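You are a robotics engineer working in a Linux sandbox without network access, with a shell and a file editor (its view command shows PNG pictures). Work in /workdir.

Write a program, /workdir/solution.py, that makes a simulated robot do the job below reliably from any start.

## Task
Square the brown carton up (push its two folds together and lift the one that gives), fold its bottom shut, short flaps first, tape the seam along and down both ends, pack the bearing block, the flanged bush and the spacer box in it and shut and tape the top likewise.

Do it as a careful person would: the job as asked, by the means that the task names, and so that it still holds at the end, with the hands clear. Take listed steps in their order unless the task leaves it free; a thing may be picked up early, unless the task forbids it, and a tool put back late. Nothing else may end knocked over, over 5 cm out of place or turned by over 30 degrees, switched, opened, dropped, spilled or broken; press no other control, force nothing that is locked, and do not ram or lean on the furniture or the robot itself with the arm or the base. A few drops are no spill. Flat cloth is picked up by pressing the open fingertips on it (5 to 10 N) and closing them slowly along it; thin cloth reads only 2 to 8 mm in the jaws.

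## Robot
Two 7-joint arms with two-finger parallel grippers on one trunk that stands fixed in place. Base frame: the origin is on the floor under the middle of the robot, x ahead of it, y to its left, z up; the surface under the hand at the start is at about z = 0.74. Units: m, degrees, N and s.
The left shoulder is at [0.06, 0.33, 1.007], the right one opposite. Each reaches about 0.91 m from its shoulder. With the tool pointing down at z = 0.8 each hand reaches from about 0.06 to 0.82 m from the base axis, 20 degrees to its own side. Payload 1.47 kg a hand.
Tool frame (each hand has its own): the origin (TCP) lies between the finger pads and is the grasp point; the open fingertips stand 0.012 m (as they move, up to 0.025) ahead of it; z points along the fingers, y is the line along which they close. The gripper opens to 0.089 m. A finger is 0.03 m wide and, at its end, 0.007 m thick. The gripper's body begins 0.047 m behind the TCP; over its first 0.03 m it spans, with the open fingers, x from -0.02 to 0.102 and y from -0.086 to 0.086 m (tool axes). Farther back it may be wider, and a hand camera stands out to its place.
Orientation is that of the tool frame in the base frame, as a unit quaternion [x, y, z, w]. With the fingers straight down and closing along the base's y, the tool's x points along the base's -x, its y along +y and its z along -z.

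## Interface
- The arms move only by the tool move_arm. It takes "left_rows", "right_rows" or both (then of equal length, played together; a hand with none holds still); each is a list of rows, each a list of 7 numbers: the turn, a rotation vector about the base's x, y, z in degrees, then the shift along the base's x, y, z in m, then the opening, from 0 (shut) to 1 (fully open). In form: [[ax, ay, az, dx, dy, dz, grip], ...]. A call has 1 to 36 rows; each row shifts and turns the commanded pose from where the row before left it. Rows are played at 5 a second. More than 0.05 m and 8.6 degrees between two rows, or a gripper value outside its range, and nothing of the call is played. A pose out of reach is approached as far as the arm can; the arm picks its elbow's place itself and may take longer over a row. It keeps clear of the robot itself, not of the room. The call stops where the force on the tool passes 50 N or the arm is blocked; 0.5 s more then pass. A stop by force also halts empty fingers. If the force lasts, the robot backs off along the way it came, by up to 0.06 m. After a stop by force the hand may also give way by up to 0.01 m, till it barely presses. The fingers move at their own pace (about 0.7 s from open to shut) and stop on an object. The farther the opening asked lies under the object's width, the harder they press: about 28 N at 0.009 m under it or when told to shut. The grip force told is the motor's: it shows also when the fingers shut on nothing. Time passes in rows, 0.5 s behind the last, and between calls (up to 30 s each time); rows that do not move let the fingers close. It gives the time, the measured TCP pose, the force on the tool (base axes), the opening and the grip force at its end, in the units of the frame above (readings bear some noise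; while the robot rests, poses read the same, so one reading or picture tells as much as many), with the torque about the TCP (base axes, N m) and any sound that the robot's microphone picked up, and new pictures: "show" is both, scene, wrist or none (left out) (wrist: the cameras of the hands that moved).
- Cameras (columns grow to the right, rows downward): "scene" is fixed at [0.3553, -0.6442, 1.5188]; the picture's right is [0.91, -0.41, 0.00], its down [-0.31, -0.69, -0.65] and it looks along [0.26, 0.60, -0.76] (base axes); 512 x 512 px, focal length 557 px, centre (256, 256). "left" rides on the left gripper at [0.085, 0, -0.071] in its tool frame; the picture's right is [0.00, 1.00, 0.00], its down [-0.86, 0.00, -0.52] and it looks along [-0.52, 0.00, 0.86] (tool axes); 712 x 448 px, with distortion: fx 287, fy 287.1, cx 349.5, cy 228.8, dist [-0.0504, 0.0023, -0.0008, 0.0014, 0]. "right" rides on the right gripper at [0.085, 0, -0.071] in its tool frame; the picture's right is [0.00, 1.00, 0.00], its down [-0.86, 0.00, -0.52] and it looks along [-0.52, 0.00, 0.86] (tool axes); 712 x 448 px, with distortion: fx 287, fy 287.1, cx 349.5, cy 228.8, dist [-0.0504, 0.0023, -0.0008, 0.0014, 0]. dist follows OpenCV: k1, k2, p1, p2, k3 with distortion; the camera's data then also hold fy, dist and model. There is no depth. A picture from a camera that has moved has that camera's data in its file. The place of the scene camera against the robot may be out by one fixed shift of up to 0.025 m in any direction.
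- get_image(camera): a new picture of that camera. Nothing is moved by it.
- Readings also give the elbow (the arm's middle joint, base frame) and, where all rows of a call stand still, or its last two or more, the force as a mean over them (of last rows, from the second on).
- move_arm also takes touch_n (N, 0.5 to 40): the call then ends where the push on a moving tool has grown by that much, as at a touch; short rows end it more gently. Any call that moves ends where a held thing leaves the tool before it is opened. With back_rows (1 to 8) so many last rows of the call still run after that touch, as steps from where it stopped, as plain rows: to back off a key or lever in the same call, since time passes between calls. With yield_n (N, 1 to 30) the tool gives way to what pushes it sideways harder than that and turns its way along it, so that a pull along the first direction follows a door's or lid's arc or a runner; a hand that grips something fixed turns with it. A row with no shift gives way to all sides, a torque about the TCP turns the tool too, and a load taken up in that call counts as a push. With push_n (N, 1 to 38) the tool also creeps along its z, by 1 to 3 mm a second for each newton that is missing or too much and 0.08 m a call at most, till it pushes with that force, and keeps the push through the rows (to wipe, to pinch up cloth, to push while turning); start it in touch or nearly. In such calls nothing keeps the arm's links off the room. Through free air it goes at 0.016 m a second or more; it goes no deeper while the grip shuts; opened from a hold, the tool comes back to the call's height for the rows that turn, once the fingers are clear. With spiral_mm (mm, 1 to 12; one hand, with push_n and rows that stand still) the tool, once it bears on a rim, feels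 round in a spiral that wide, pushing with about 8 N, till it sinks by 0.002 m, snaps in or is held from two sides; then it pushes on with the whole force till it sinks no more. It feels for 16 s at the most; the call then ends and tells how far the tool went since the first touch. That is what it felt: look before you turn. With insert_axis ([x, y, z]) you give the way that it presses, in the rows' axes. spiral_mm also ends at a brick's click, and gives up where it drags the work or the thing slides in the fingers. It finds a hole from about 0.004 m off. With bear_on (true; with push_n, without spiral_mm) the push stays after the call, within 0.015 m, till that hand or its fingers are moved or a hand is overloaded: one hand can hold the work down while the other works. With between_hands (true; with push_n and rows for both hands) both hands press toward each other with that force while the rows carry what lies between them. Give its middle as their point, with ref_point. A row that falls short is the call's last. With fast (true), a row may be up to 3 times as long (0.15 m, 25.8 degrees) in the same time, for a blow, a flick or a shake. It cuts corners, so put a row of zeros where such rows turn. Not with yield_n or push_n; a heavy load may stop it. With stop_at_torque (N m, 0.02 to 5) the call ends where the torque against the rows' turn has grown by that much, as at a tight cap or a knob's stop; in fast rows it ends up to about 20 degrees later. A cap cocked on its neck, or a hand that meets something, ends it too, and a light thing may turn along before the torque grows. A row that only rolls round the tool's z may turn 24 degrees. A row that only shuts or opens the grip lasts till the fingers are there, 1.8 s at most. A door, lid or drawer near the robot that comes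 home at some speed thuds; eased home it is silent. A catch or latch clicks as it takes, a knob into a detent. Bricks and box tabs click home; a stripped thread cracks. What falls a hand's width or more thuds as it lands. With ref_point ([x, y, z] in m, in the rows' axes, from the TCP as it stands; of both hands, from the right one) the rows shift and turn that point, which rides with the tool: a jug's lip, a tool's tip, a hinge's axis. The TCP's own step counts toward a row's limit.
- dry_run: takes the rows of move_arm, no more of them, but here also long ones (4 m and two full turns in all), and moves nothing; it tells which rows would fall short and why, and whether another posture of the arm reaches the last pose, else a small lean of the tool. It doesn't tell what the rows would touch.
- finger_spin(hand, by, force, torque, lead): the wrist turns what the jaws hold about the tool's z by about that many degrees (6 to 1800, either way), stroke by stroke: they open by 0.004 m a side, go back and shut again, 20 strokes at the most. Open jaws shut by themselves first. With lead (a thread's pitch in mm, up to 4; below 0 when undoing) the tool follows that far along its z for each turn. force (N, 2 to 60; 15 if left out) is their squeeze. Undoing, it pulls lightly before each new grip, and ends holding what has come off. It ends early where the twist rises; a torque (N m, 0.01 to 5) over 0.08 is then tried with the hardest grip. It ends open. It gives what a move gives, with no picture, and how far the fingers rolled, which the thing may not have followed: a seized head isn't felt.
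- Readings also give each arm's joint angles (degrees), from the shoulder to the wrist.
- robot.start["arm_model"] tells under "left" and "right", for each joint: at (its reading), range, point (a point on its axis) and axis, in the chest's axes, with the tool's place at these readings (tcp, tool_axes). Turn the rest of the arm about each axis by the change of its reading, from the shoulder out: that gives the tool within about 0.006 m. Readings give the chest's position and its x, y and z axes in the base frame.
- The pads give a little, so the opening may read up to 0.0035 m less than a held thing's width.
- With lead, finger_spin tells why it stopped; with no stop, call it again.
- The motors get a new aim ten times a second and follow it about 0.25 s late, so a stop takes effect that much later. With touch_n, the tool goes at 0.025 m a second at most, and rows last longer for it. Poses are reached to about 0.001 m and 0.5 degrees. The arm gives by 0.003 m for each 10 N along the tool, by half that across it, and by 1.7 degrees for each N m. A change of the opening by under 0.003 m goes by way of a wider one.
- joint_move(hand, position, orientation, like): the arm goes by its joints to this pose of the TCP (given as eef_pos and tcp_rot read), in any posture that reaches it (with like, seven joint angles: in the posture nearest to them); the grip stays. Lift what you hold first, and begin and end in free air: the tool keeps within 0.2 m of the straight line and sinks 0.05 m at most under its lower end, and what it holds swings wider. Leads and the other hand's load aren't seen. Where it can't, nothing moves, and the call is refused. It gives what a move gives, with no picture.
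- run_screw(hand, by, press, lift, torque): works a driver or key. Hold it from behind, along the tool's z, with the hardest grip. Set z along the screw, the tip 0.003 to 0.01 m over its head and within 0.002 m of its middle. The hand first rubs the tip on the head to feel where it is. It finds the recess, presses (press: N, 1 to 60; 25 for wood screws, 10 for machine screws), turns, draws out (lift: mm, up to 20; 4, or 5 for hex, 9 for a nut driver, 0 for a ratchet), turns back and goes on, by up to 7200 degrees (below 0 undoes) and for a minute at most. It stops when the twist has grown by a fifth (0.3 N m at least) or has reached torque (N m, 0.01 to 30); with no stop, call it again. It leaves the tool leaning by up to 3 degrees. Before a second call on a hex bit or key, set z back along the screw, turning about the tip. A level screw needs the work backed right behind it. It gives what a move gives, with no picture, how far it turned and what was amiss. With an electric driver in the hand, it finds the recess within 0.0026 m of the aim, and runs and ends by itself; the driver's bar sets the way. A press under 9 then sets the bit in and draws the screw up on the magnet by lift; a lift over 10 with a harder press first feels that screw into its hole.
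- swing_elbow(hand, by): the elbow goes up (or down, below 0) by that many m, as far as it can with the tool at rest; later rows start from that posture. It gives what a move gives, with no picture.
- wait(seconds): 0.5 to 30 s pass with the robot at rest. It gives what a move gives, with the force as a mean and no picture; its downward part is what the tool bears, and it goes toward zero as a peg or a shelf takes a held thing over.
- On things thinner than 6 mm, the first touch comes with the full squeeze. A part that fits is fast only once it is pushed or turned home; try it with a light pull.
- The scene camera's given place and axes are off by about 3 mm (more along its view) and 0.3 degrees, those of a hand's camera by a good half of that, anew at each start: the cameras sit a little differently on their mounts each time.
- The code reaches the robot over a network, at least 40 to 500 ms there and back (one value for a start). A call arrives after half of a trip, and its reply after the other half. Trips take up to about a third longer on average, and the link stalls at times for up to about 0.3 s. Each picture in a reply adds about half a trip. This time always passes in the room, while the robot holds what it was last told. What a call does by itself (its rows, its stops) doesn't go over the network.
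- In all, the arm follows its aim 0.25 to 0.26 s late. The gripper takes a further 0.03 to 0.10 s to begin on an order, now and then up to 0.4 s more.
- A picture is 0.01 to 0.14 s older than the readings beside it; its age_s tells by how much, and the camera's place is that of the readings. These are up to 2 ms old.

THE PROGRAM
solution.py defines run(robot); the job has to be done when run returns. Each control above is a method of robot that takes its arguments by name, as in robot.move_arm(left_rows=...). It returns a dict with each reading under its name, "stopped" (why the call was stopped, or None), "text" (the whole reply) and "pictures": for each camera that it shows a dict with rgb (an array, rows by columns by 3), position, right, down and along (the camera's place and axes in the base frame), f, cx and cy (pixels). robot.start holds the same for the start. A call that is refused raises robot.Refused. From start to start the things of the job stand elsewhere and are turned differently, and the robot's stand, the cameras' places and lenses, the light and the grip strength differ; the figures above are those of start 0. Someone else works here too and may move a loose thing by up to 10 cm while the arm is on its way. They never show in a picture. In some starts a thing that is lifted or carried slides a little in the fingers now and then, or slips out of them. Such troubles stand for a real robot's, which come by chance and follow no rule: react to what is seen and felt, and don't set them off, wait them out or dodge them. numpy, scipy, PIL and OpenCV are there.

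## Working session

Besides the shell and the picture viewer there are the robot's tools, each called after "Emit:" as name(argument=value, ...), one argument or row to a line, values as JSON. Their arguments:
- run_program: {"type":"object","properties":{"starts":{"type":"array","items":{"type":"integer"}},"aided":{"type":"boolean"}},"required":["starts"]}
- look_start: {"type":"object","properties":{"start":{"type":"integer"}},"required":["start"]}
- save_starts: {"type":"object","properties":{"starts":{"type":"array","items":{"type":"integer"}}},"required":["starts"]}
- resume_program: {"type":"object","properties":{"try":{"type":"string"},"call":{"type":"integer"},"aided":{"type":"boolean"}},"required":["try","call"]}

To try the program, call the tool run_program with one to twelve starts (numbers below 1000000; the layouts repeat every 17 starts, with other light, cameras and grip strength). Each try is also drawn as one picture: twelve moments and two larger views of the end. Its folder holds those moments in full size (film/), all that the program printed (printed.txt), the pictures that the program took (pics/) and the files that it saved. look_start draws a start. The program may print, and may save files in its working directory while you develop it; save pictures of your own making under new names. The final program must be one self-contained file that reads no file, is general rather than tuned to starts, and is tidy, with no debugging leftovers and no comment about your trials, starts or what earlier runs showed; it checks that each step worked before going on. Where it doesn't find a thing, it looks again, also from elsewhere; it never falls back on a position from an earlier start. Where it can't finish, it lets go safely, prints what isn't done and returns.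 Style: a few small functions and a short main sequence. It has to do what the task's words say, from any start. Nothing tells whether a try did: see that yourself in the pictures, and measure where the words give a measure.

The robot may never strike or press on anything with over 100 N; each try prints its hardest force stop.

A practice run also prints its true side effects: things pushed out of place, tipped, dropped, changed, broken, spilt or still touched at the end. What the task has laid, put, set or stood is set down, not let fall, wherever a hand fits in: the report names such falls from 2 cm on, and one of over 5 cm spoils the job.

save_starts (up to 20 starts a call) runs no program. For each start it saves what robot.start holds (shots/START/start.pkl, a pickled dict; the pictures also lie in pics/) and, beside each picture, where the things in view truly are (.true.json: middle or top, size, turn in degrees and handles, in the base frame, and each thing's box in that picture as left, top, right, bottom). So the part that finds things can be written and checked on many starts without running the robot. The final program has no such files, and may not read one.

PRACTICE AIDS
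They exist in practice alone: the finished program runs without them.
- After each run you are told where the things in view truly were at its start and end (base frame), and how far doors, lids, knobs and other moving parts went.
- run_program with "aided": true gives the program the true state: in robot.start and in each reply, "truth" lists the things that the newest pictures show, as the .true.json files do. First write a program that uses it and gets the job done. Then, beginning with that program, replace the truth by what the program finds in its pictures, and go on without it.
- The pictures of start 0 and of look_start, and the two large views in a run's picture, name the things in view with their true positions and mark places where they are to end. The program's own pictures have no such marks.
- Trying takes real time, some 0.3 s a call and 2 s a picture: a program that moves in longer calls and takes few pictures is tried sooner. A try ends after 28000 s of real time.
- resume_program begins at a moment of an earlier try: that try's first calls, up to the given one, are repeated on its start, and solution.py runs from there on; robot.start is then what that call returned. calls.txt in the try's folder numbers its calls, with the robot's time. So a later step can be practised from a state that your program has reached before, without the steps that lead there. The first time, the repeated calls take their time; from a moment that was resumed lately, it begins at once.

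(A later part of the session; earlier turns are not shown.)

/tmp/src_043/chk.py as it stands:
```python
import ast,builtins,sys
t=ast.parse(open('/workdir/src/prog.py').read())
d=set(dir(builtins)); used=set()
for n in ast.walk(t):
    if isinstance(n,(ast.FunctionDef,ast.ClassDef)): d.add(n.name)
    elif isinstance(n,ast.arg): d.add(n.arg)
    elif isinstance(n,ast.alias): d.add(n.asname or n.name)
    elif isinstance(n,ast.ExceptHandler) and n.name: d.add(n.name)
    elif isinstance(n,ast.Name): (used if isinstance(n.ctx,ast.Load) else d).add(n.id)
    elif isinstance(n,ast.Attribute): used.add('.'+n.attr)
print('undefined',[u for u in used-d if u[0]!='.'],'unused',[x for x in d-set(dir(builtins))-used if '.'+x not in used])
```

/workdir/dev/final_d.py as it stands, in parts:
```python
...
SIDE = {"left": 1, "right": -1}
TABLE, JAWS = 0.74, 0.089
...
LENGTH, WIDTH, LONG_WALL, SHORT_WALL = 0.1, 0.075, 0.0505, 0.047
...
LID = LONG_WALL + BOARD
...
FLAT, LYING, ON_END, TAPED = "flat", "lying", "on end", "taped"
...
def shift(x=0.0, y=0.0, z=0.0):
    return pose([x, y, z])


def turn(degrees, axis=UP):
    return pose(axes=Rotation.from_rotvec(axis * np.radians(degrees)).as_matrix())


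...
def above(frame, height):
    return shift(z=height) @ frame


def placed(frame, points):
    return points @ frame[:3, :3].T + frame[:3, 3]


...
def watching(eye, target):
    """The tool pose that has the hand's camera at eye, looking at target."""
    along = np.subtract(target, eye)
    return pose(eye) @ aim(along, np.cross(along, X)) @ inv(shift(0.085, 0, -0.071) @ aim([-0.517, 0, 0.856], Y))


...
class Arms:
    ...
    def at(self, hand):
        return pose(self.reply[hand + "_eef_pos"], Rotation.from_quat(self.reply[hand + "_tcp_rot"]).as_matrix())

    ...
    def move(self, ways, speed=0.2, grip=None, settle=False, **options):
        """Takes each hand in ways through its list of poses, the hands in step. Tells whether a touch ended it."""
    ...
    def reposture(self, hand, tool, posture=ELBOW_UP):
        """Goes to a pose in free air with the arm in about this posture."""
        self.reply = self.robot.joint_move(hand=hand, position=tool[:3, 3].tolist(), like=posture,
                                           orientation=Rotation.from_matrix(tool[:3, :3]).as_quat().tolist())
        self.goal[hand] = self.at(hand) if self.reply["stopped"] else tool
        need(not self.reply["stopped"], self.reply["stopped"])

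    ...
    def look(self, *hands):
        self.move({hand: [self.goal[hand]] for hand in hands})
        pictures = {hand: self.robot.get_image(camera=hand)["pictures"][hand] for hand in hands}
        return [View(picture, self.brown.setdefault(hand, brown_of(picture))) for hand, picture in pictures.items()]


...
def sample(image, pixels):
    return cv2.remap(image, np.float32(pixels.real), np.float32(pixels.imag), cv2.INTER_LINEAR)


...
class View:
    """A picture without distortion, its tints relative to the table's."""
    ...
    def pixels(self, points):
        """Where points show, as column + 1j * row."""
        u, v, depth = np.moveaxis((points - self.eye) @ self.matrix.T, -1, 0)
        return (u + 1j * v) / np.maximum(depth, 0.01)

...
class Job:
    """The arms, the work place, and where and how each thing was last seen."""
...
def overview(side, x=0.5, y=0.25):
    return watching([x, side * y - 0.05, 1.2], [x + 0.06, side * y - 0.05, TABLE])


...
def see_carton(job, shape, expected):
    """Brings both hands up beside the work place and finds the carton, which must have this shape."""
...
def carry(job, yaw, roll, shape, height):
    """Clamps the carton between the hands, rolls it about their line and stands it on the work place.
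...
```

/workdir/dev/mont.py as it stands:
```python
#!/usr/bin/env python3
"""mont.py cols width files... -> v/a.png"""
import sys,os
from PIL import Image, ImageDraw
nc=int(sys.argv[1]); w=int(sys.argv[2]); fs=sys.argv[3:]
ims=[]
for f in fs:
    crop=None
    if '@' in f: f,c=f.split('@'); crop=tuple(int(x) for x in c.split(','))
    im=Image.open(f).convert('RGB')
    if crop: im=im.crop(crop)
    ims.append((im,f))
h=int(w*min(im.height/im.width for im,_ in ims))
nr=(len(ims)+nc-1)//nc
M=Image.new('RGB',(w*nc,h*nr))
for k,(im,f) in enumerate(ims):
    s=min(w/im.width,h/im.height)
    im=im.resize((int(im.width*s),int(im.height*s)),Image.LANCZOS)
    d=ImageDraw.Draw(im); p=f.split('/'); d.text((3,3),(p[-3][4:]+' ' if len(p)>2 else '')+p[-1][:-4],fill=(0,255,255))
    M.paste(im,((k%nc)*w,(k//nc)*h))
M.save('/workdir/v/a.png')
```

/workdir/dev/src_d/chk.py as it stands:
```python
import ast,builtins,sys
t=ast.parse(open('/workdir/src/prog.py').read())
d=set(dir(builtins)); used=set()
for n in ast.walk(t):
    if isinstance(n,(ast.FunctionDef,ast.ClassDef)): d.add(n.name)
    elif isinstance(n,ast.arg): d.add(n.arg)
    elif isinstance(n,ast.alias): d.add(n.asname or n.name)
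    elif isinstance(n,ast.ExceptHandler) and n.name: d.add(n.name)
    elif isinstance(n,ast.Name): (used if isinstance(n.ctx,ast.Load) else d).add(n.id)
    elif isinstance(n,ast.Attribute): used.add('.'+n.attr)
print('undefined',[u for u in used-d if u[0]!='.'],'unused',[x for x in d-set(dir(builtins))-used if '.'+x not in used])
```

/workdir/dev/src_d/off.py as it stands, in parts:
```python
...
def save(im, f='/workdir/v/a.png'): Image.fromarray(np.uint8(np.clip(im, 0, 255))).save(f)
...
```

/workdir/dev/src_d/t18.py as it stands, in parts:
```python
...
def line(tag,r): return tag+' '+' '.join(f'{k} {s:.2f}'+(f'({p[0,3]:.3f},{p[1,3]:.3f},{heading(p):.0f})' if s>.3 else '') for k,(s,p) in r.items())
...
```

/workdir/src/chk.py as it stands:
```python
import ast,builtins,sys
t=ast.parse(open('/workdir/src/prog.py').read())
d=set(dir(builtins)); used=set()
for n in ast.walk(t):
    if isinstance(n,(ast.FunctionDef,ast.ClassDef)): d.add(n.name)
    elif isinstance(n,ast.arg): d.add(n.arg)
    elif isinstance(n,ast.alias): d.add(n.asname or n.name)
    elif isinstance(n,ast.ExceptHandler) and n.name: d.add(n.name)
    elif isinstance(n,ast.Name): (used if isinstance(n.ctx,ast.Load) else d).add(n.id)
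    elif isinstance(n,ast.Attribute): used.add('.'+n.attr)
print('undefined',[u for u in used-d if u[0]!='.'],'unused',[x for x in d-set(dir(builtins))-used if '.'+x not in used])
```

View /workdir/v/c.png

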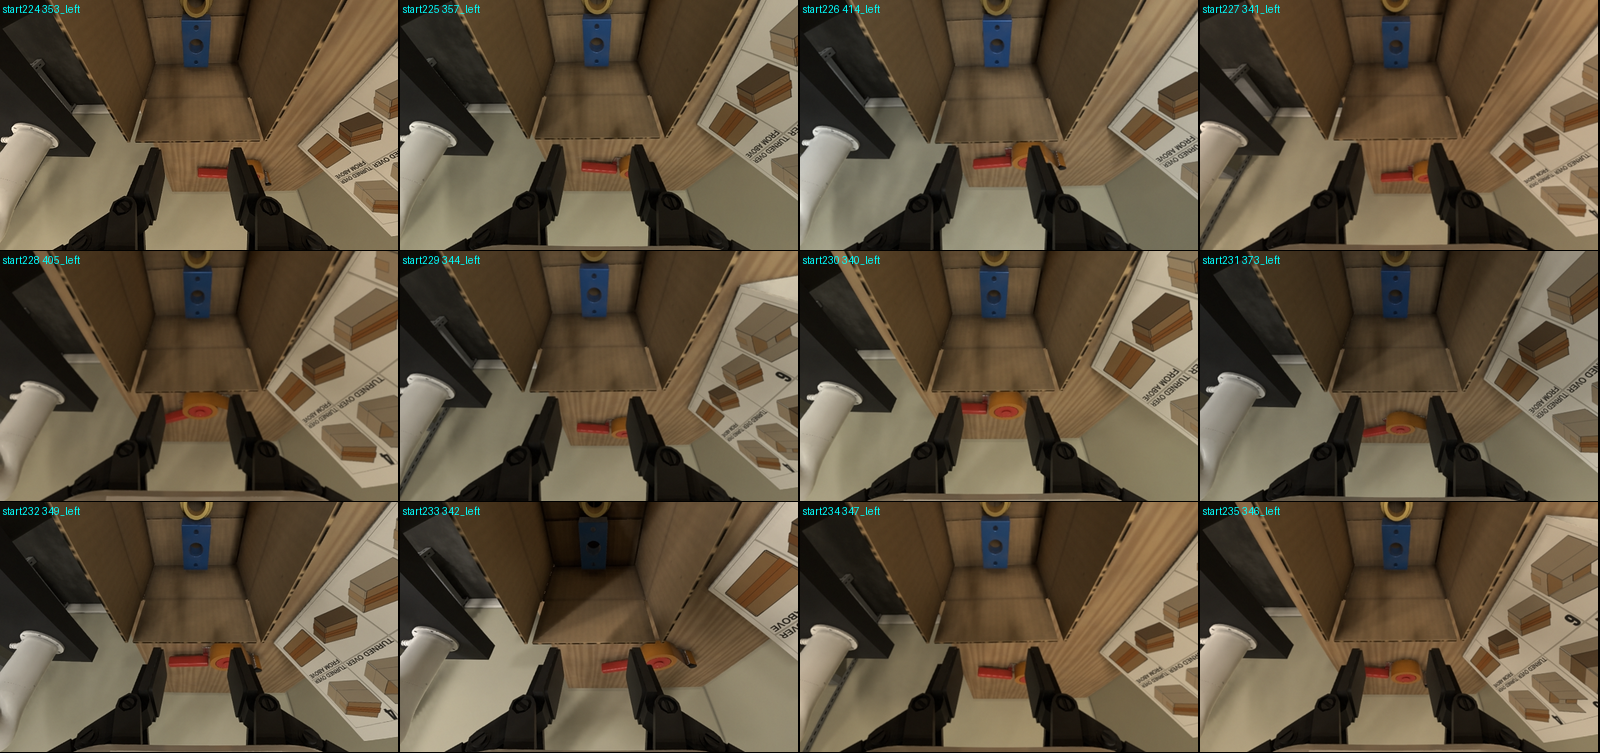

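View /workdir/v/d.png

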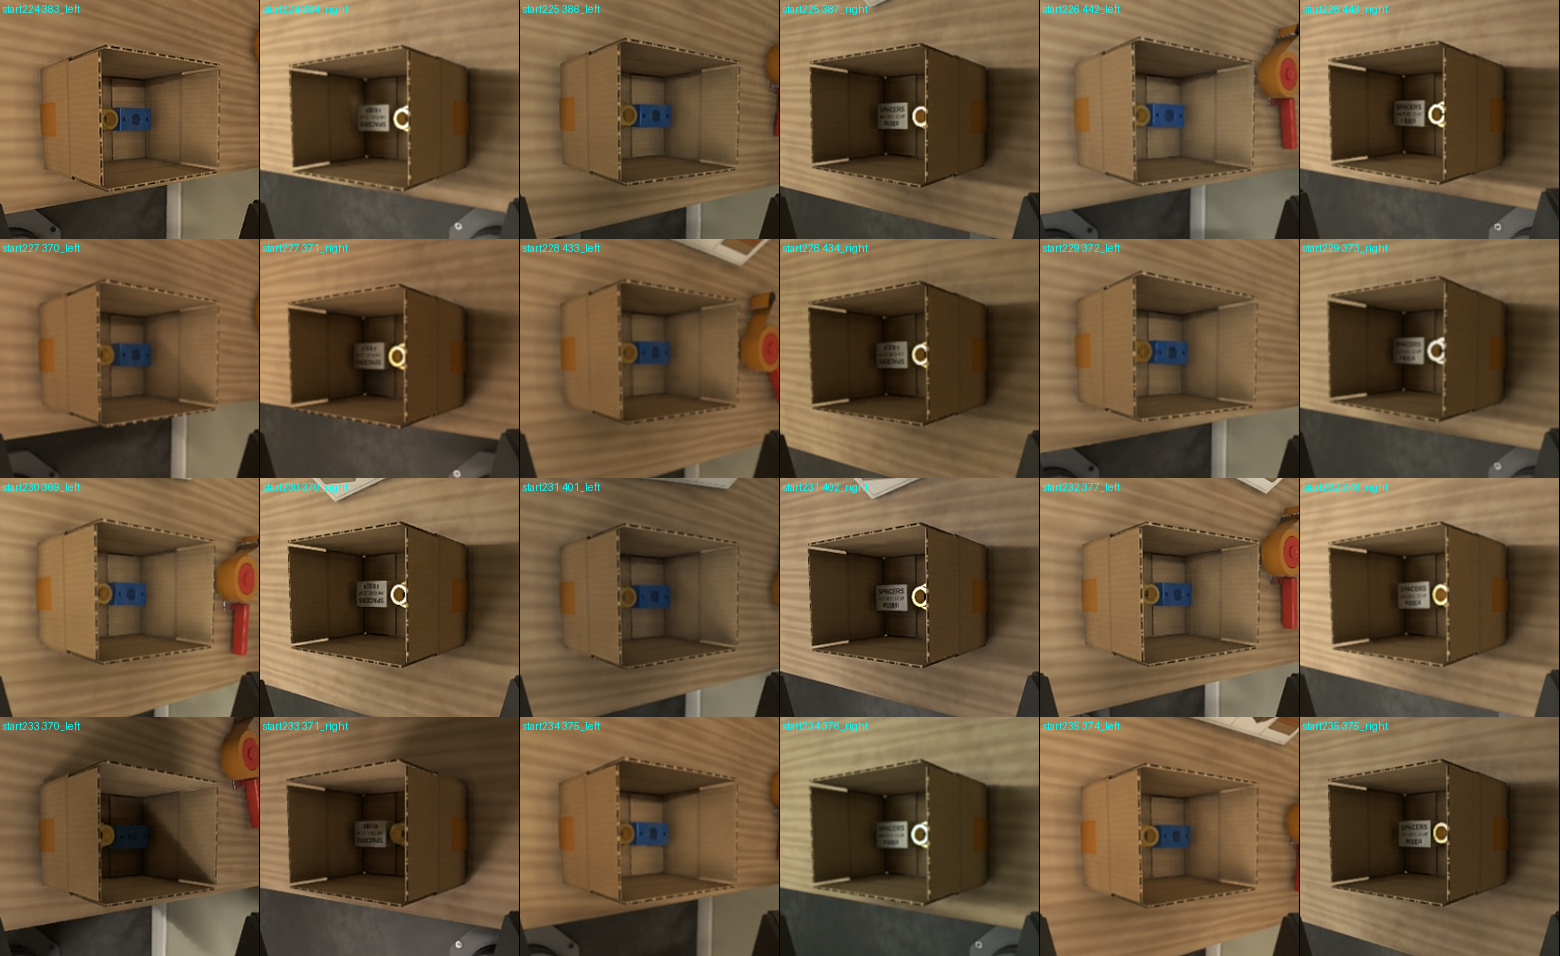

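View /workdir/v/e.png

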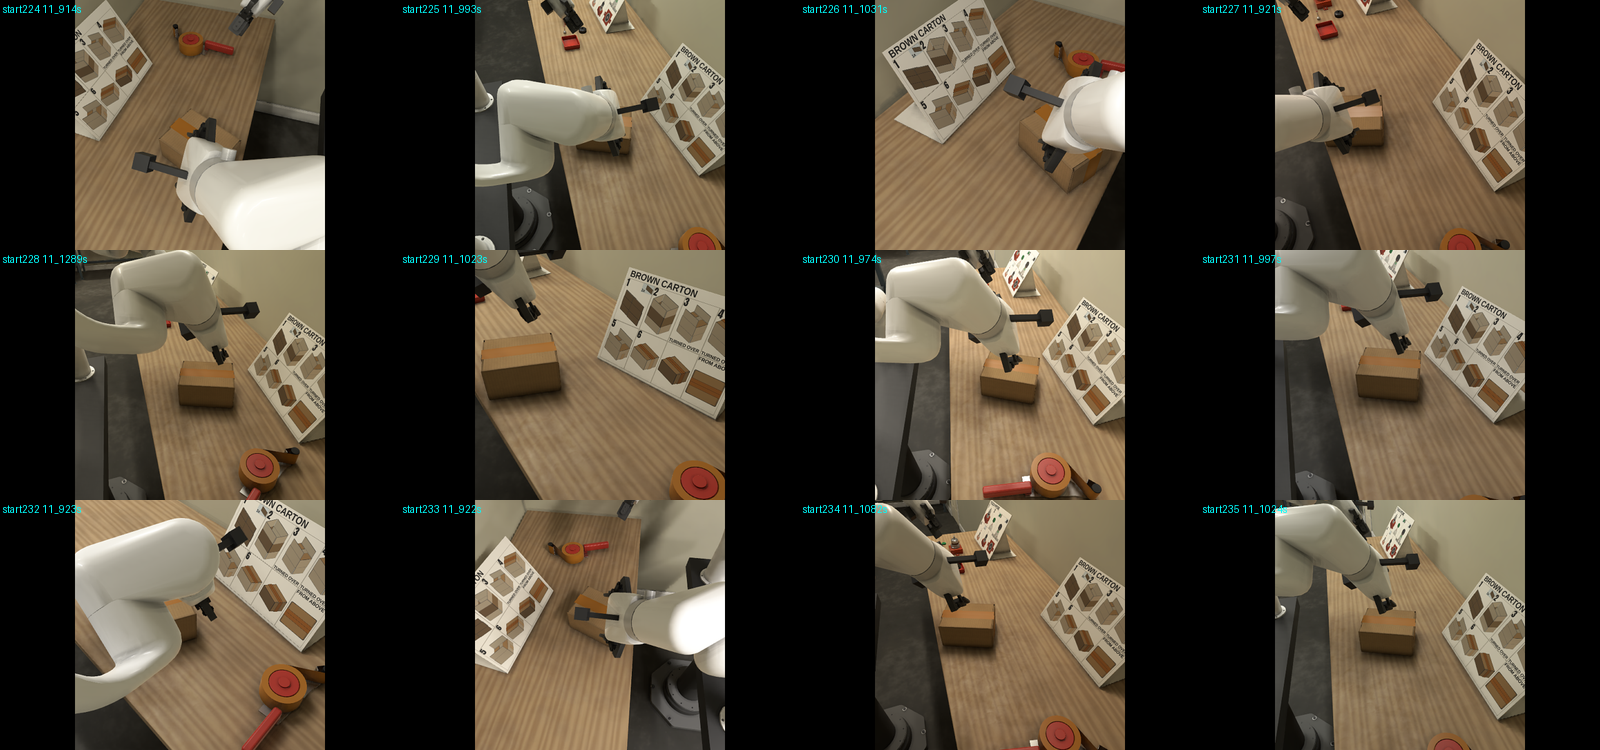

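```bash
cd /workdir; cmp solution.py dev/final_d.py && cmp solution.py runs/067_start228/solution.py && echo same; tail -22 solution.py; for s in 226 228 231; do tail -1 runs/067_start$s/calls.txt; done
cat dev/final_d.py > dev/inspect.py.txt; cat >> dev/inspect.py.txt <<'E'


def run(robot):
    from PIL import Image
    job = Job(robot)
    arms = job.arms
    eyes = [placed(arms.at(h), np.array([0.085, 0, -0.071])) for h in SIDE]
    x, y, _ = np.mean(eyes, 0)
    job.work = shift(x, y, TABLE)
    for hand, side in SIDE.items():
        arms.reposture(hand, overview(side))
    arms.look(*SIDE)
    see_carton(job, TAPED, above(job.work, LID) @ turn(66))
    carry(job, 90, 0, TAPED, LID)
    m = job.carton[:3, 3]
    arms.move({h: [watching(m + [0, 0.33 * s, 0.22], m + [0, 0.05 * s, 0])] for h, s in SIDE.items()})
    arms.move({h: [arms.goal[h]] for h in SIDE})
    out = []
    for h, s in SIDE.items():
        p = robot.get_image(camera=h)["pictures"][h]
        lens = np.array([[p["f"], 0, p["cx"]], [0, p["fy"], p["cy"]], [0, 0, 1]])
        rgb = cv2.undistort(p["rgb"], lens, np.float64(p["dist"]))
        z, xx = np.mgrid[0.07:-0.07:420j, -0.09:0.09:540j]
        px = View(p, arms.brown[h]).pixels(placed(job.carton, np.dstack([xx, 0 * xx + s * (LENGTH + 0.002), z])))
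        im = sample(rgb, px).copy()
        for k in range(11):
            r = int((0.07 - LID + 0.01 * k) * 3000)
            cv2.line(im, (0, r), (40, r), (255, 255, 255), 1)
            cv2.putText(im, str(k), (42, r + 4), 0, 0.4, (255, 255, 255))
        out.append(im)
    Image.fromarray(np.hstack(out)).save("ends.png")
E
cp dev/inspect.py.txt solution.py
```

```text
same
        try:
            if again and job.shape:
                see_carton(job, job.shape, job.carton)
            do(job, *arguments)
            return None
        except (Trouble, job.arms.robot.Refused) as error:
            trouble = error
            print(f"Letting go: {trouble}.")
            let_go(job.arms)
            if job.arms.loads:
                break
    return trouble


def run(robot):
    job = Job(robot)
    for index, (_, *task) in enumerate(STEPS):
        trouble = attempt(job, *task)
        if trouble:
            print(f"Stopped: {trouble}. Not done:", "; ".join(name for name, *_ in STEPS[index:]))
            return
    print("The carton is packed, shut and taped.")
505 1031.0 s get_image
570 1288.7 s get_image
464 996.9 s get_image
```

Emit:
resume_program(
  try="067_start228",
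  call=568,
)

```text
start 228: the program ran to its end; ended at 1345 s after 29 calls; force stops 0; side effects: none; picture: runs/068_start228/film.png
truly, at the start (base frame, m): brown carton middle [0.629, -0.011, 0.742], turned -94.0 degrees; bearing block middle [0.446, 0.115, 0.753], turned 150.0 degrees; brown carton inside top [0.585, -0.008, 0.818], turned -94.0 degrees; flanged bush middle [0.68, 0.238, 0.755], turned 152.0 degrees; spacer box middle [0.455, 0.238, 0.755], turned 177.0 degrees; brown carton back bottom flap middle [0.53, -0.154, 0.751], turned to 0.0 degrees (shut 90.0, open 0.0); brown carton right bottom flap middle [0.533, -0.18, 0.744], turned to -0.0 degrees (shut 90.0, open 0.0); brown carton back wall middle [0.619, -0.16, 0.751], turned to 178.0 degrees (shut 90.0, open 0.0); brown carton right wall middle [0.617, -0.186, 0.744], turned to 2.0 degrees (shut 90.0, open 0.0); brown carton front bottom flap middle [0.541, -0.005, 0.742], turned to 0.0 degrees (shut 90.0, open 0.0); brown carton left bottom flap middle [0.546, 0.02, 0.748], turned to 0.0 degrees (shut 90.0, open 0.0); red tape gun middle [0.552, -0.378, 0.769], turned 31.0 degrees; brown carton left wall middle [0.631, 0.014, 0.748], turned to 2.0 degrees (shut 90.0, open 0.0); brown carton back top flap middle [0.708, -0.167, 0.751], turned to 0.0 degrees (shut 90.0, open 0.0); brown carton right top flap middle [0.702, -0.191, 0.744], turned to -0.0 degrees (shut 90.0, open 0.0); brown carton front top flap middle [0.718, -0.017, 0.742], turned to 0.0 degrees (shut 90.0, open 0.0)
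truly, at the end (base frame, m): brown carton middle [0.561, -0.037, 0.792], turned 180.0 degrees; brown carton back wall middle [0.559, 0.116, 0.792], turned to 91.1 degrees (shut 90.0, open 0.0); brown carton back top flap middle [0.559, 0.078, 0.843], turned to 90.2 degrees (shut 90.0, open 0.0); brown carton front top flap middle [0.561, 0.001, 0.843], turned to 90.2 degrees (shut 90.0, open 0.0); red tape gun middle [0.564, -0.376, 0.769], turned 34.0 degrees; brown carton right top flap middle [0.497, 0.04, 0.839], turned to 89.9 degrees (shut 90.0, open 0.0); brown carton left top flap middle [0.624, 0.039, 0.839], turned to 89.9 degrees (shut 90.0, open 0.0); brown carton right wall middle [0.458, 0.04, 0.792], turned to 88.9 degrees (shut 90.0, open 0.0); brown carton left wall middle [0.662, 0.039, 0.792], turned to 88.9 degrees (shut 90.0, open 0.0); leaflet middle [0.879, -0.087, 0.873], turned -93.0 degrees
truly, parts that move: brown carton back bottom flap turns from 90 (shut) to 0 (open) degrees: 0 at the start, -1.5 to 90.3 on the way, 89.9 at the end; brown carton right bottom flap turns from 90 (shut) to 0 (open) degrees: -0 at the start, -0 to 112 on the way, 89.7 at the end; brown carton back wall turns from 90 (shut) to 0 (open) degrees: 178 at the start, 69.1 to 178 on the way, 91.1 at the end; brown carton right wall turns from 90 (shut) to 0 (open) degrees: 2 at the start, 2 to 110.9 on the way, 88.9 at the end; brown carton front bottom flap turns from 90 (shut) to 0 (open) degrees: 0 at the start, -1.5 to 90.3 on the way, 90 at the end; brown carton left bottom flap turns from 90 (shut) to 0 (open) degrees: 0 at the start, 0 to 117.7 on the way, 89.7 at the end; brown carton left wall turns from 90 (shut) to 0 (open) degrees: 2 at the start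, 2 to 110.9 on the way, 88.9 at the end; brown carton back top flap turns from 90 (shut) to 0 (open) degrees: 0 at the start, -0.4 to 90.3 on the way, 90.2 at the end
```

Emit:
resume_program(
  try="067_start226",
  call=503,
)

```text
start 226: the program ran to its end; ended at 1081 s after 29 calls; force stops 0; side effects: none; picture: runs/069_start226/film.png
truly, at the start (base frame, m): brown carton middle [0.63, 0.005, 0.742], turned -90.0 degrees; bearing block middle [0.682, 0.145, 0.753], turned 7.0 degrees; brown carton inside top [0.585, 0.005, 0.818], turned -90.0 degrees; flanged bush middle [0.753, 0.316, 0.755], turned 25.0 degrees; spacer box middle [0.827, 0.238, 0.755], turned -4.0 degrees; brown carton back bottom flap middle [0.541, -0.145, 0.751], turned to 0.0 degrees (shut 90.0, open 0.0); brown carton back wall middle [0.63, -0.145, 0.751], turned to 178.0 degrees (shut 90.0, open 0.0); brown carton front bottom flap middle [0.541, 0.005, 0.742], turned to 0.0 degrees (shut 90.0, open 0.0); brown carton left bottom flap middle [0.545, 0.03, 0.748], turned to 0.0 degrees (shut 90.0, open 0.0); brown carton left wall middle [0.63, 0.03, 0.748], turned to 2.0 degrees (shut 90.0, open 0.0); brown carton back top flap middle [0.719, -0.145, 0.751], turned to 0.0 degrees (shut 90.0, open 0.0); brown carton front top flap middle [0.719, 0.005, 0.742], turned to 0.0 degrees (shut 90.0, open 0.0); brown carton left top flap middle [0.715, 0.03, 0.748], turned to 0.0 degrees (shut 90.0, open 0.0); red tape gun middle [0.634, -0.406, 0.769], turned 10.0 degrees
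truly, at the end (base frame, m): brown carton middle [0.561, -0.074, 0.792], turned 180.0 degrees; brown carton front top flap middle [0.561, -0.036, 0.843], turned to 90.2 degrees (shut 90.0, open 0.0); brown carton back wall middle [0.559, 0.08, 0.792], turned to 91.1 degrees (shut 90.0, open 0.0); brown carton back top flap middle [0.559, 0.042, 0.843], turned to 90.2 degrees (shut 90.0, open 0.0); red tape gun middle [0.632, -0.404, 0.769], turned 10.0 degrees; brown carton right top flap middle [0.496, 0.004, 0.839], turned to 89.9 degrees (shut 90.0, open 0.0); brown carton left top flap middle [0.624, 0.002, 0.839], turned to 89.9 degrees (shut 90.0, open 0.0); brown carton front bottom flap middle [0.561, -0.036, 0.742], turned to 90.0 degrees (shut 90.0, open 0.0); brown carton right wall middle [0.458, 0.004, 0.792], turned to 88.9 degrees (shut 90.0, open 0.0); brown carton left wall middle [0.662, 0.002, 0.792], turned to 88.9 degrees (shut 90.0, open 0.0)
truly, parts that move: brown carton back bottom flap turns from 90 (shut) to 0 (open) degrees: 0 at the start, -1.5 to 90.3 on the way, 89.9 at the end; brown carton back wall turns from 90 (shut) to 0 (open) degrees: 178 at the start, 68.5 to 178 on the way, 91.1 at the end; brown carton front bottom flap turns from 90 (shut) to 0 (open) degrees: 0 at the start, -1.5 to 90.3 on the way, 90 at the end; brown carton left bottom flap turns from 90 (shut) to 0 (open) degrees: 0 at the start, 0 to 118.5 on the way, 89.7 at the end; brown carton left wall turns from 90 (shut) to 0 (open) degrees: 2 at the start, 2 to 111.5 on the way, 88.9 at the end; brown carton back top flap turns from 90 (shut) to 0 (open) degrees: 0 at the start, -2 to 90.3 on the way, 90.2 at the end; brown carton front top flap turns from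 90 (shut) to 0 (open) degrees: 0 at the start, -0.7 to 90.3 on the way, 90.2 at the end; brown carton left top flap turns from 90 (shut) to 0 (open) degrees: 0 at the start, 0 to 112.3 on the way, 89.9 at the end
```

Emit:
resume_program(
  try="067_start231",
  call=462,
)

```text
start 231: the program ran to its end; ended at 1047 s after 29 calls; force stops 0; side effects: none; picture: runs/070_start231/film.png
truly, at the start (base frame, m): brown carton middle [0.529, -0.14, 0.742], turned -71.0 degrees; bearing block middle [0.446, 0.059, 0.753], turned 19.0 degrees; brown carton inside top [0.487, -0.154, 0.818], turned -71.0 degrees; flanged bush middle [0.58, 0.078, 0.755], turned 158.0 degrees; spacer box middle [0.586, 0.226, 0.755], turned -86.0 degrees; brown carton left bottom flap middle [0.44, -0.144, 0.748], turned to 0.0 degrees (shut 90.0, open 0.0); brown carton front bottom flap middle [0.445, -0.169, 0.742], turned to 0.0 degrees (shut 90.0, open 0.0); brown carton back bottom flap middle [0.493, -0.311, 0.751], turned to 0.0 degrees (shut 90.0, open 0.0); brown carton right bottom flap middle [0.505, -0.333, 0.744], turned to -0.0 degrees (shut 90.0, open 0.0); brown carton left wall middle [0.521, -0.116, 0.748], turned to 2.0 degrees (shut 90.0, open 0.0); brown carton back wall middle [0.577, -0.282, 0.751], turned to 178.0 degrees (shut 90.0, open 0.0); brown carton right wall middle [0.586, -0.306, 0.744], turned to 2.0 degrees (shut 90.0, open 0.0); brown carton left top flap middle [0.601, -0.089, 0.748], turned to 0.0 degrees (shut 90.0, open 0.0); brown carton front top flap middle [0.613, -0.111, 0.742], turned to 0.0 degrees (shut 90.0, open 0.0); brown carton back top flap middle [0.662, -0.253, 0.751], turned to 0.0 degrees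 (shut 90.0, open 0.0); brown carton right top flap middle [0.666, -0.278, 0.744], turned to -0.0 degrees (shut 90.0, open 0.0)
truly, at the end (base frame, m): brown carton middle [0.526, -0.077, 0.792], turned 180.0 degrees; brown carton back wall middle [0.525, 0.076, 0.792], turned to 90.9 degrees (shut 90.0, open 0.0); brown carton back top flap middle [0.525, 0.038, 0.843], turned to 90.2 degrees (shut 90.0, open 0.0); brown carton front top flap middle [0.526, -0.039, 0.843], turned to 90.2 degrees (shut 90.0, open 0.0); brown carton right top flap middle [0.462, 0.0, 0.839], turned to 89.9 degrees (shut 90.0, open 0.0); brown carton left top flap middle [0.589, -0.001, 0.839], turned to 89.9 degrees (shut 90.0, open 0.0); brown carton right wall middle [0.424, 0.0, 0.792], turned to 89.1 degrees (shut 90.0, open 0.0); brown carton left wall middle [0.627, -0.001, 0.792], turned to 89.1 degrees (shut 90.0, open 0.0); red tape gun middle [0.523, -0.558, 0.769], turned 29.0 degrees; leaflet middle [0.838, -0.066, 0.873], turned -83.0 degrees
truly, parts that move: brown carton left bottom flap turns from 90 (shut) to 0 (open) degrees: 0 at the start, 0 to 116.8 on the way, 89.7 at the end; brown carton front bottom flap turns from 90 (shut) to 0 (open) degrees: 0 at the start, -1.5 to 90.3 on the way, 90 at the end; brown carton back bottom flap turns from 90 (shut) to 0 (open) degrees: 0 at the start, -1.5 to 90.3 on the way, 89.9 at the end; brown carton right bottom flap turns from 90 (shut) to 0 (open) degrees: -0 at the start, -0 to 112.5 on the way, 89.7 at the end; brown carton left wall turns from 90 (shut) to 0 (open) degrees: 2 at the start, 2 to 111.6 on the way, 89.1 at the end; brown carton back wall turns from 90 (shut) to 0 (open) degrees: 178 at the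 start, 68.4 to 178 on the way, 90.9 at the end; brown carton right wall turns from 90 (shut) to 0 (open) degrees: 2 at the start, 2 to 111.6 on the way, 89.1 at the end; brown carton left top flap turns from 90 (shut) to 0 (open) degrees: 0 at the start, 0 to 112.7 on the way, 89.9 at the end
```

```bash
cd /workdir; cp dev/final_d.py solution.py; cmp solution.py runs/067_start228/solution.py && echo restored; dev/mont.py 1 1000 runs/068_start228/ends.png runs/069_start226/ends.png runs/070_start231/ends.png; cp v/a.png v/ends.png
python3 - <<'E'
import glob,subprocess
def seq(d):
    fs=sorted(glob.glob(d+'/pics/*.png'),key=lambda f:int(f.split('/')[-1].split('_')[0]))[3:]
    calls=[l.split() for l in open(d+'/calls.txt')]
    g=[int(c[0]) for c in calls if c[3]=='get_image']
    s=[];i=0
    while i<len(g):
        if i+1<len(g) and g[i+1]==g[i]+1: s.append(('C',g[i],fs[i],fs[i+1])); i+=2
        else: s.append((fs[i].split('_')[-1][0],g[i],fs[i])); i+=1
    return s
a=seq('runs/067_start226');b=seq('runs/067_start228');c=seq('runs/067_start231')
L=lambda s,k:[x[2] for x in s if x[0]==k]
files=L(a,'l')[:5]+[L(a,'r')[2]]+L(c,'l')[:5]+[L(b,'r')[3]]+L(b,'l')[3:7]+L(b,'r')[5:7]
subprocess.run(['dev/mont.py','6','270']+files)
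E
grep -n "truth\|open(\|import os\|pickle" solution.py; awk 'length>120' solution.py | wc -l; python3 -c "import ast;ast.parse(open('/workdir/solution.py').read())"
```

```text
restored
0
```

View /workdir/v/ends.png

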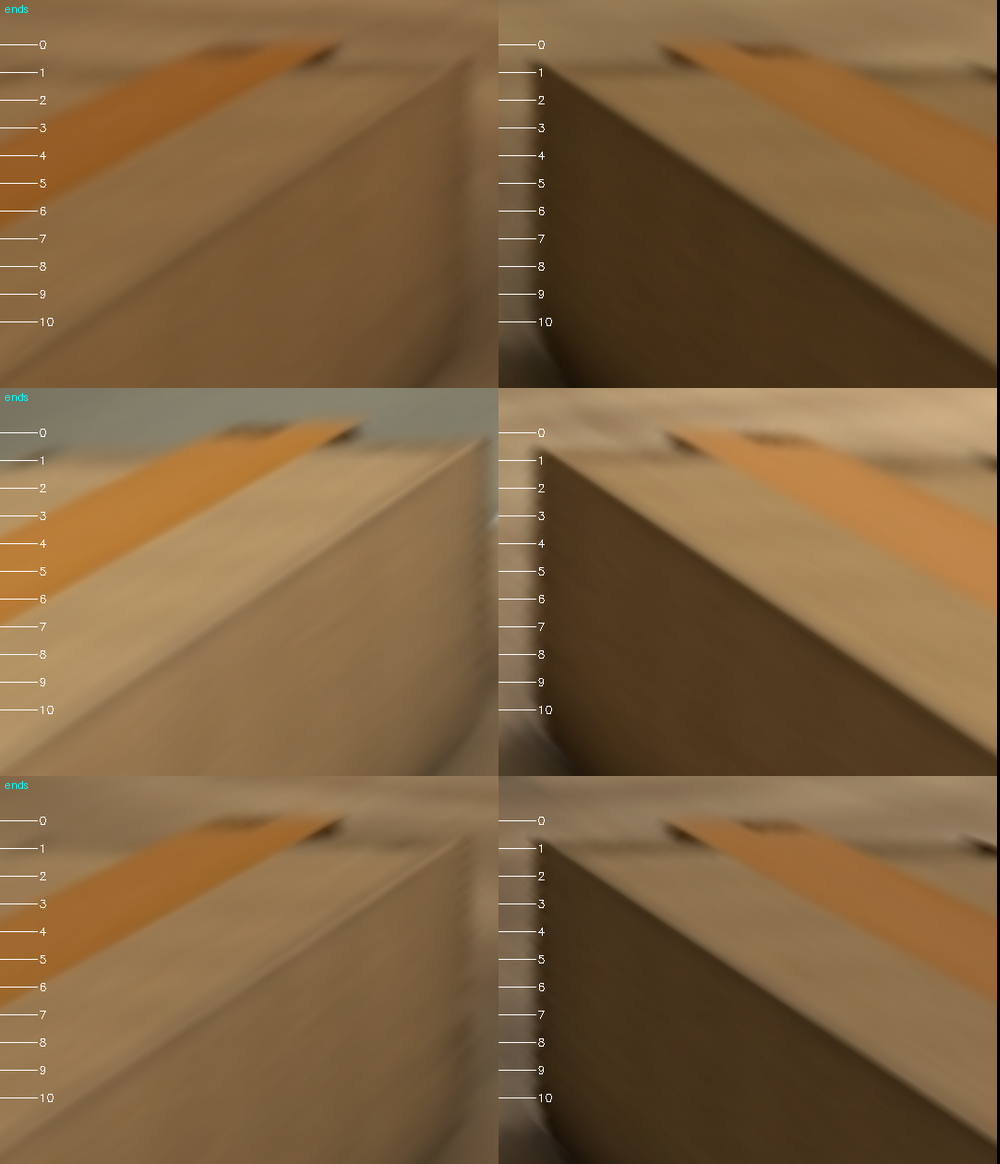

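View /workdir/v/a.png

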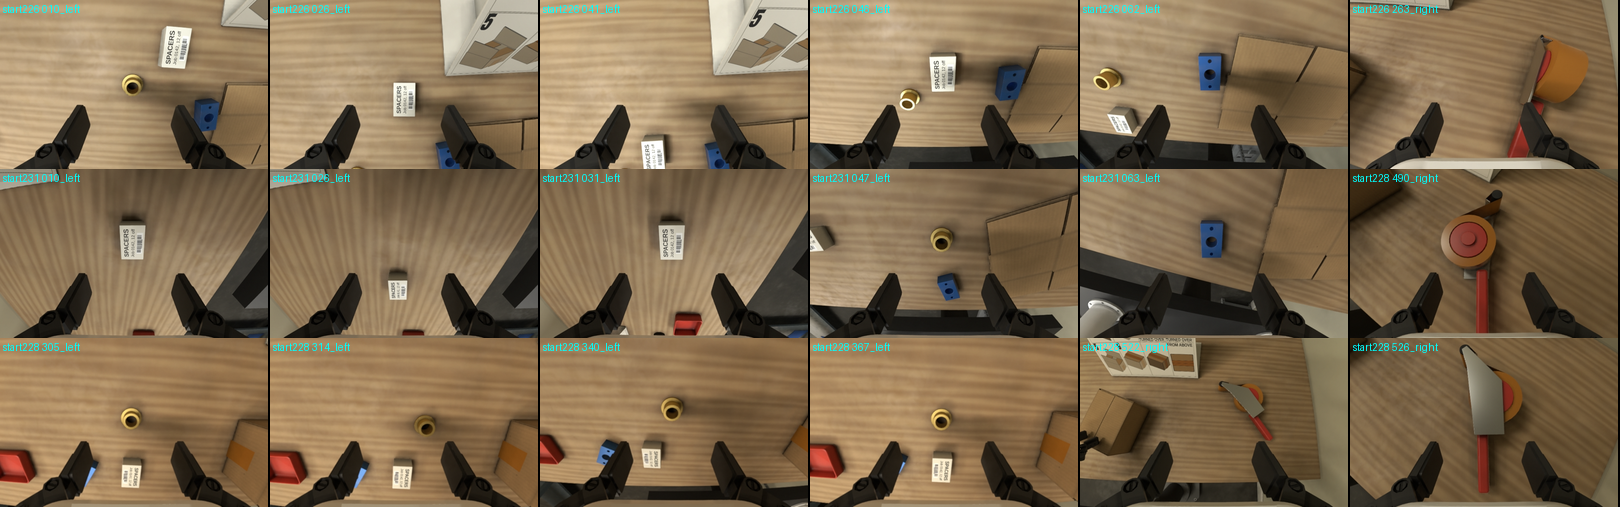

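```bash
cd /workdir; python3 - <<'E'
s=open('dev/inspect.py.txt').read()
s=s.replace("    carry(job, 90, 0, TAPED, LID)\n    m =","    m =")
s=s.replace("watching(m + [0, 0.33 * s, 0.22], m + [0, 0.05 * s, 0])","watching(m + [-0.16 * s, 0.34 * s, 0.27], m + [-0.09 * s, 0.04 * s, 0])")
open('dev/inspect.py.txt','w').write(s)
E
cp dev/inspect.py.txt solution.py; tail -28 solution.py | head -16
```

```text
def run(robot):
    from PIL import Image
    job = Job(robot)
    arms = job.arms
    eyes = [placed(arms.at(h), np.array([0.085, 0, -0.071])) for h in SIDE]
    x, y, _ = np.mean(eyes, 0)
    job.work = shift(x, y, TABLE)
    for hand, side in SIDE.items():
        arms.reposture(hand, overview(side))
    arms.look(*SIDE)
    see_carton(job, TAPED, above(job.work, LID) @ turn(66))
    m = job.carton[:3, 3]
    arms.move({h: [watching(m + [-0.16 * s, 0.34 * s, 0.27], m + [-0.09 * s, 0.04 * s, 0])] for h, s in SIDE.items()})
    arms.move({h: [arms.goal[h]] for h in SIDE})
    out = []
    for h, s in SIDE.items():
```

Emit:
resume_program(
  try="067_start231",
  call=462,
)

```text
start 231: the program ran to its end; ended at 1014 s after 16 calls; force stops 0; side effects: none; picture: runs/071_start231/film.png
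truly, at the start (base frame, m): brown carton middle [0.529, -0.14, 0.742], turned -71.0 degrees; bearing block middle [0.446, 0.059, 0.753], turned 19.0 degrees; brown carton inside top [0.487, -0.154, 0.818], turned -71.0 degrees; flanged bush middle [0.58, 0.078, 0.755], turned 158.0 degrees; spacer box middle [0.586, 0.226, 0.755], turned -86.0 degrees; brown carton left bottom flap middle [0.44, -0.144, 0.748], turned to 0.0 degrees (shut 90.0, open 0.0); brown carton front bottom flap middle [0.445, -0.169, 0.742], turned to 0.0 degrees (shut 90.0, open 0.0); brown carton back bottom flap middle [0.493, -0.311, 0.751], turned to 0.0 degrees (shut 90.0, open 0.0); brown carton right bottom flap middle [0.505, -0.333, 0.744], turned to -0.0 degrees (shut 90.0, open 0.0); brown carton left wall middle [0.521, -0.116, 0.748], turned to 2.0 degrees (shut 90.0, open 0.0); brown carton back wall middle [0.577, -0.282, 0.751], turned to 178.0 degrees (shut 90.0, open 0.0); brown carton right wall middle [0.586, -0.306, 0.744], turned to 2.0 degrees (shut 90.0, open 0.0); brown carton left top flap middle [0.601, -0.089, 0.748], turned to 0.0 degrees (shut 90.0, open 0.0); brown carton front top flap middle [0.613, -0.111, 0.742], turned to 0.0 degrees (shut 90.0, open 0.0); brown carton back top flap middle [0.662, -0.253, 0.751], turned to 0.0 degrees (shut 90.0, open 0.0); brown carton right top flap middle [0.666, -0.278, 0.744], turned to -0.0 degrees (shut 90.0, open 0.0)
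truly, at the end (base frame, m): brown carton middle [0.491, -0.072, 0.792], turned 153.0 degrees; brown carton left top flap middle [0.581, -0.032, 0.839], turned to 89.9 degrees (shut 90.0, open 0.0); brown carton right top flap middle [0.468, 0.026, 0.839], turned to 89.9 degrees (shut 90.0, open 0.0); brown carton right wall middle [0.434, 0.043, 0.792], turned to 89.1 degrees (shut 90.0, open 0.0); brown carton left wall middle [0.615, -0.048, 0.792], turned to 89.1 degrees (shut 90.0, open 0.0); brown carton front top flap middle [0.508, -0.038, 0.843], turned to 90.3 degrees (shut 90.0, open 0.0); brown carton back top flap middle [0.541, 0.032, 0.843], turned to 90.2 degrees (shut 90.0, open 0.0); leaflet middle [0.838, -0.066, 0.873], turned -83.0 degrees; brown carton back wall middle [0.558, 0.066, 0.792], turned to 90.9 degrees (shut 90.0, open 0.0); red tape gun middle [0.523, -0.558, 0.769], turned 29.0 degrees
truly, parts that move: brown carton left bottom flap turns from 90 (shut) to 0 (open) degrees: 0 at the start, 0 to 0 on the way, 0 at the end; brown carton front bottom flap turns from 90 (shut) to 0 (open) degrees: 0 at the start, 0 to 0 on the way, 0 at the end; brown carton back bottom flap turns from 90 (shut) to 0 (open) degrees: 0 at the start, 0 to 0 on the way, 0 at the end; brown carton right bottom flap turns from 90 (shut) to 0 (open) degrees: -0 at the start, -0 to -0 on the way, -0 at the end; brown carton left wall turns from 90 (shut) to 0 (open) degrees: 2 at the start, 2 to 89.1 on the way, 89.1 at the end; brown carton back wall turns from 90 (shut) to 0 (open) degrees: 178 at the start, 90.9 to 178 on the way, 90.9 at the end; brown carton right wall turns from 90 (shut) to 0 (open) degrees: 2 at the start, 2 to 89.1 on the way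, 89.1 at the end; brown carton left top flap turns from 90 (shut) to 0 (open) degrees: 0 at the start, 0 to 89.9 on the way, 89.9 at the end
```

```bash
cd /workdir; cp dev/final_d.py solution.py; ls runs/071_start231
```

```text
calls.txt
ends.png
film
film.png
pics
printed.txt
solution.py
```

View /workdir/runs/071_start231/ends.png

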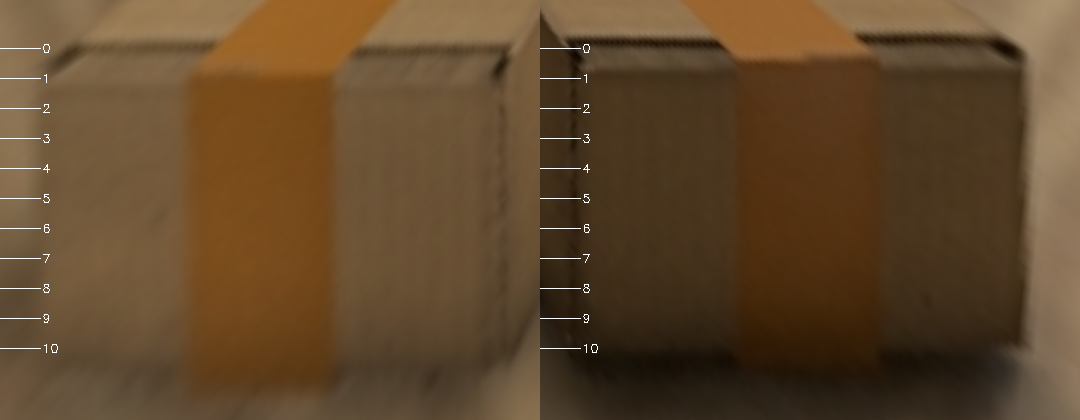

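```bash
cd /workdir; cp dev/inspect.py.txt solution.py
```

```text
(no output)
```

Emit:
resume_program(
  try="067_start228",
  call=568,
)

```text
start 228: the program ran to its end; ended at 1307 s after 15 calls; force stops 0; side effects: none; picture: runs/072_start228/film.png
truly, at the start (base frame, m): brown carton middle [0.629, -0.011, 0.742], turned -94.0 degrees; bearing block middle [0.446, 0.115, 0.753], turned 150.0 degrees; brown carton inside top [0.585, -0.008, 0.818], turned -94.0 degrees; flanged bush middle [0.68, 0.238, 0.755], turned 152.0 degrees; spacer box middle [0.455, 0.238, 0.755], turned 177.0 degrees; brown carton back bottom flap middle [0.53, -0.154, 0.751], turned to 0.0 degrees (shut 90.0, open 0.0); brown carton right bottom flap middle [0.533, -0.18, 0.744], turned to -0.0 degrees (shut 90.0, open 0.0); brown carton back wall middle [0.619, -0.16, 0.751], turned to 178.0 degrees (shut 90.0, open 0.0); brown carton right wall middle [0.617, -0.186, 0.744], turned to 2.0 degrees (shut 90.0, open 0.0); brown carton front bottom flap middle [0.541, -0.005, 0.742], turned to 0.0 degrees (shut 90.0, open 0.0); brown carton left bottom flap middle [0.546, 0.02, 0.748], turned to 0.0 degrees (shut 90.0, open 0.0); red tape gun middle [0.552, -0.378, 0.769], turned 31.0 degrees; brown carton left wall middle [0.631, 0.014, 0.748], turned to 2.0 degrees (shut 90.0, open 0.0); brown carton back top flap middle [0.708, -0.167, 0.751], turned to 0.0 degrees (shut 90.0, open 0.0); brown carton right top flap middle [0.702, -0.191, 0.744], turned to -0.0 degrees (shut 90.0, open 0.0); brown carton front top flap middle [0.718, -0.017, 0.742], turned to 0.0 degrees (shut 90.0, open 0.0)
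truly, at the end (base frame, m): brown carton middle [0.536, -0.037, 0.792], turned 158.0 degrees; red tape gun middle [0.564, -0.376, 0.769], turned 34.0 degrees; brown carton left top flap middle [0.622, 0.01, 0.839], turned to 89.9 degrees (shut 90.0, open 0.0); brown carton right top flap middle [0.505, 0.06, 0.839], turned to 89.9 degrees (shut 90.0, open 0.0); leaflet middle [0.879, -0.087, 0.873], turned -93.0 degrees; brown carton right wall middle [0.47, 0.074, 0.792], turned to 88.9 degrees (shut 90.0, open 0.0); brown carton front top flap middle [0.55, -0.001, 0.843], turned to 90.2 degrees (shut 90.0, open 0.0); brown carton left wall middle [0.658, -0.004, 0.792], turned to 88.9 degrees (shut 90.0, open 0.0); brown carton back top flap middle [0.577, 0.071, 0.843], turned to 90.2 degrees (shut 90.0, open 0.0); brown carton back wall middle [0.592, 0.107, 0.792], turned to 91.1 degrees (shut 90.0, open 0.0)
truly, parts that move: brown carton back bottom flap turns from 90 (shut) to 0 (open) degrees: 0 at the start, 0 to 0 on the way, 0 at the end; brown carton right bottom flap turns from 90 (shut) to 0 (open) degrees: -0 at the start, -0 to -0 on the way, -0 at the end; brown carton back wall turns from 90 (shut) to 0 (open) degrees: 178 at the start, 91.1 to 178 on the way, 91.1 at the end; brown carton right wall turns from 90 (shut) to 0 (open) degrees: 2 at the start, 2 to 88.9 on the way, 88.9 at the end; brown carton front bottom flap turns from 90 (shut) to 0 (open) degrees: 0 at the start, 0 to 0 on the way, 0 at the end; brown carton left bottom flap turns from 90 (shut) to 0 (open) degrees: 0 at the start, 0 to 0 on the way, 0 at the end; brown carton left wall turns from 90 (shut) to 0 (open) degrees: 2 at the start, 2 to 88.9 on the way, 88.9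 at the end; brown carton back top flap turns from 90 (shut) to 0 (open) degrees: 0 at the start, 0 to 90.2 on the way, 90.2 at the end
```

Emit:
resume_program(
  try="067_start226",
  call=503,
)

```text
start 226: the program ran to its end; ended at 1046 s after 15 calls; force stops 0; side effects: none; picture: runs/073_start226/film.png
truly, at the start (base frame, m): brown carton middle [0.63, 0.005, 0.742], turned -90.0 degrees; bearing block middle [0.682, 0.145, 0.753], turned 7.0 degrees; brown carton inside top [0.585, 0.005, 0.818], turned -90.0 degrees; flanged bush middle [0.753, 0.316, 0.755], turned 25.0 degrees; spacer box middle [0.827, 0.238, 0.755], turned -4.0 degrees; brown carton back bottom flap middle [0.541, -0.145, 0.751], turned to 0.0 degrees (shut 90.0, open 0.0); brown carton back wall middle [0.63, -0.145, 0.751], turned to 178.0 degrees (shut 90.0, open 0.0); brown carton front bottom flap middle [0.541, 0.005, 0.742], turned to 0.0 degrees (shut 90.0, open 0.0); brown carton left bottom flap middle [0.545, 0.03, 0.748], turned to 0.0 degrees (shut 90.0, open 0.0); brown carton left wall middle [0.63, 0.03, 0.748], turned to 2.0 degrees (shut 90.0, open 0.0); brown carton back top flap middle [0.719, -0.145, 0.751], turned to 0.0 degrees (shut 90.0, open 0.0); brown carton front top flap middle [0.719, 0.005, 0.742], turned to 0.0 degrees (shut 90.0, open 0.0); brown carton left top flap middle [0.715, 0.03, 0.748], turned to 0.0 degrees (shut 90.0, open 0.0); red tape gun middle [0.634, -0.406, 0.769], turned 10.0 degrees
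truly, at the end (base frame, m): brown carton middle [0.537, -0.078, 0.792], turned 158.0 degrees; red tape gun middle [0.632, -0.404, 0.769], turned 10.0 degrees; brown carton left top flap middle [0.623, -0.031, 0.839], turned to 89.9 degrees (shut 90.0, open 0.0); brown carton right top flap middle [0.506, 0.018, 0.839], turned to 89.9 degrees (shut 90.0, open 0.0); brown carton front top flap middle [0.551, -0.043, 0.843], turned to 90.2 degrees (shut 90.0, open 0.0); brown carton right wall middle [0.47, 0.032, 0.792], turned to 88.9 degrees (shut 90.0, open 0.0); brown carton left wall middle [0.659, -0.045, 0.792], turned to 88.9 degrees (shut 90.0, open 0.0); brown carton back top flap middle [0.578, 0.03, 0.843], turned to 90.2 degrees (shut 90.0, open 0.0); brown carton back wall middle [0.592, 0.065, 0.792], turned to 91.1 degrees (shut 90.0, open 0.0); leaflet middle [0.969, -0.07, 0.873], turned -90.0 degrees
truly, parts that move: brown carton back bottom flap turns from 90 (shut) to 0 (open) degrees: 0 at the start, 0 to 0 on the way, 0 at the end; brown carton back wall turns from 90 (shut) to 0 (open) degrees: 178 at the start, 91.1 to 178 on the way, 91.1 at the end; brown carton front bottom flap turns from 90 (shut) to 0 (open) degrees: 0 at the start, 0 to 0 on the way, 0 at the end; brown carton left bottom flap turns from 90 (shut) to 0 (open) degrees: 0 at the start, 0 to 0 on the way, 0 at the end; brown carton left wall turns from 90 (shut) to 0 (open) degrees: 2 at the start, 2 to 88.9 on the way, 88.9 at the end; brown carton back top flap turns from 90 (shut) to 0 (open) degrees: 0 at the start, 0 to 90.2 on the way, 90.2 at the end; brown carton front top flap turns from 90 (shut) to 0 (open) degrees: 0 at the start, 0 to 90.2 on the way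, 90.2 at the end; brown carton left top flap turns from 90 (shut) to 0 (open) degrees: 0 at the start, 0 to 89.9 on the way, 89.9 at the end
```

```bash
cd /workdir; cp dev/final_d.py solution.py; cmp solution.py runs/067_start224/solution.py && echo "final restored, identical to the tested file"; (cd src; python3 chk.py); dev/mont.py 1 1000 runs/072_start228/ends.png runs/073_start226/ends.png
```

```text
final restored, identical to the tested file
undefined [] unused ['run', '_', '__init__']
```

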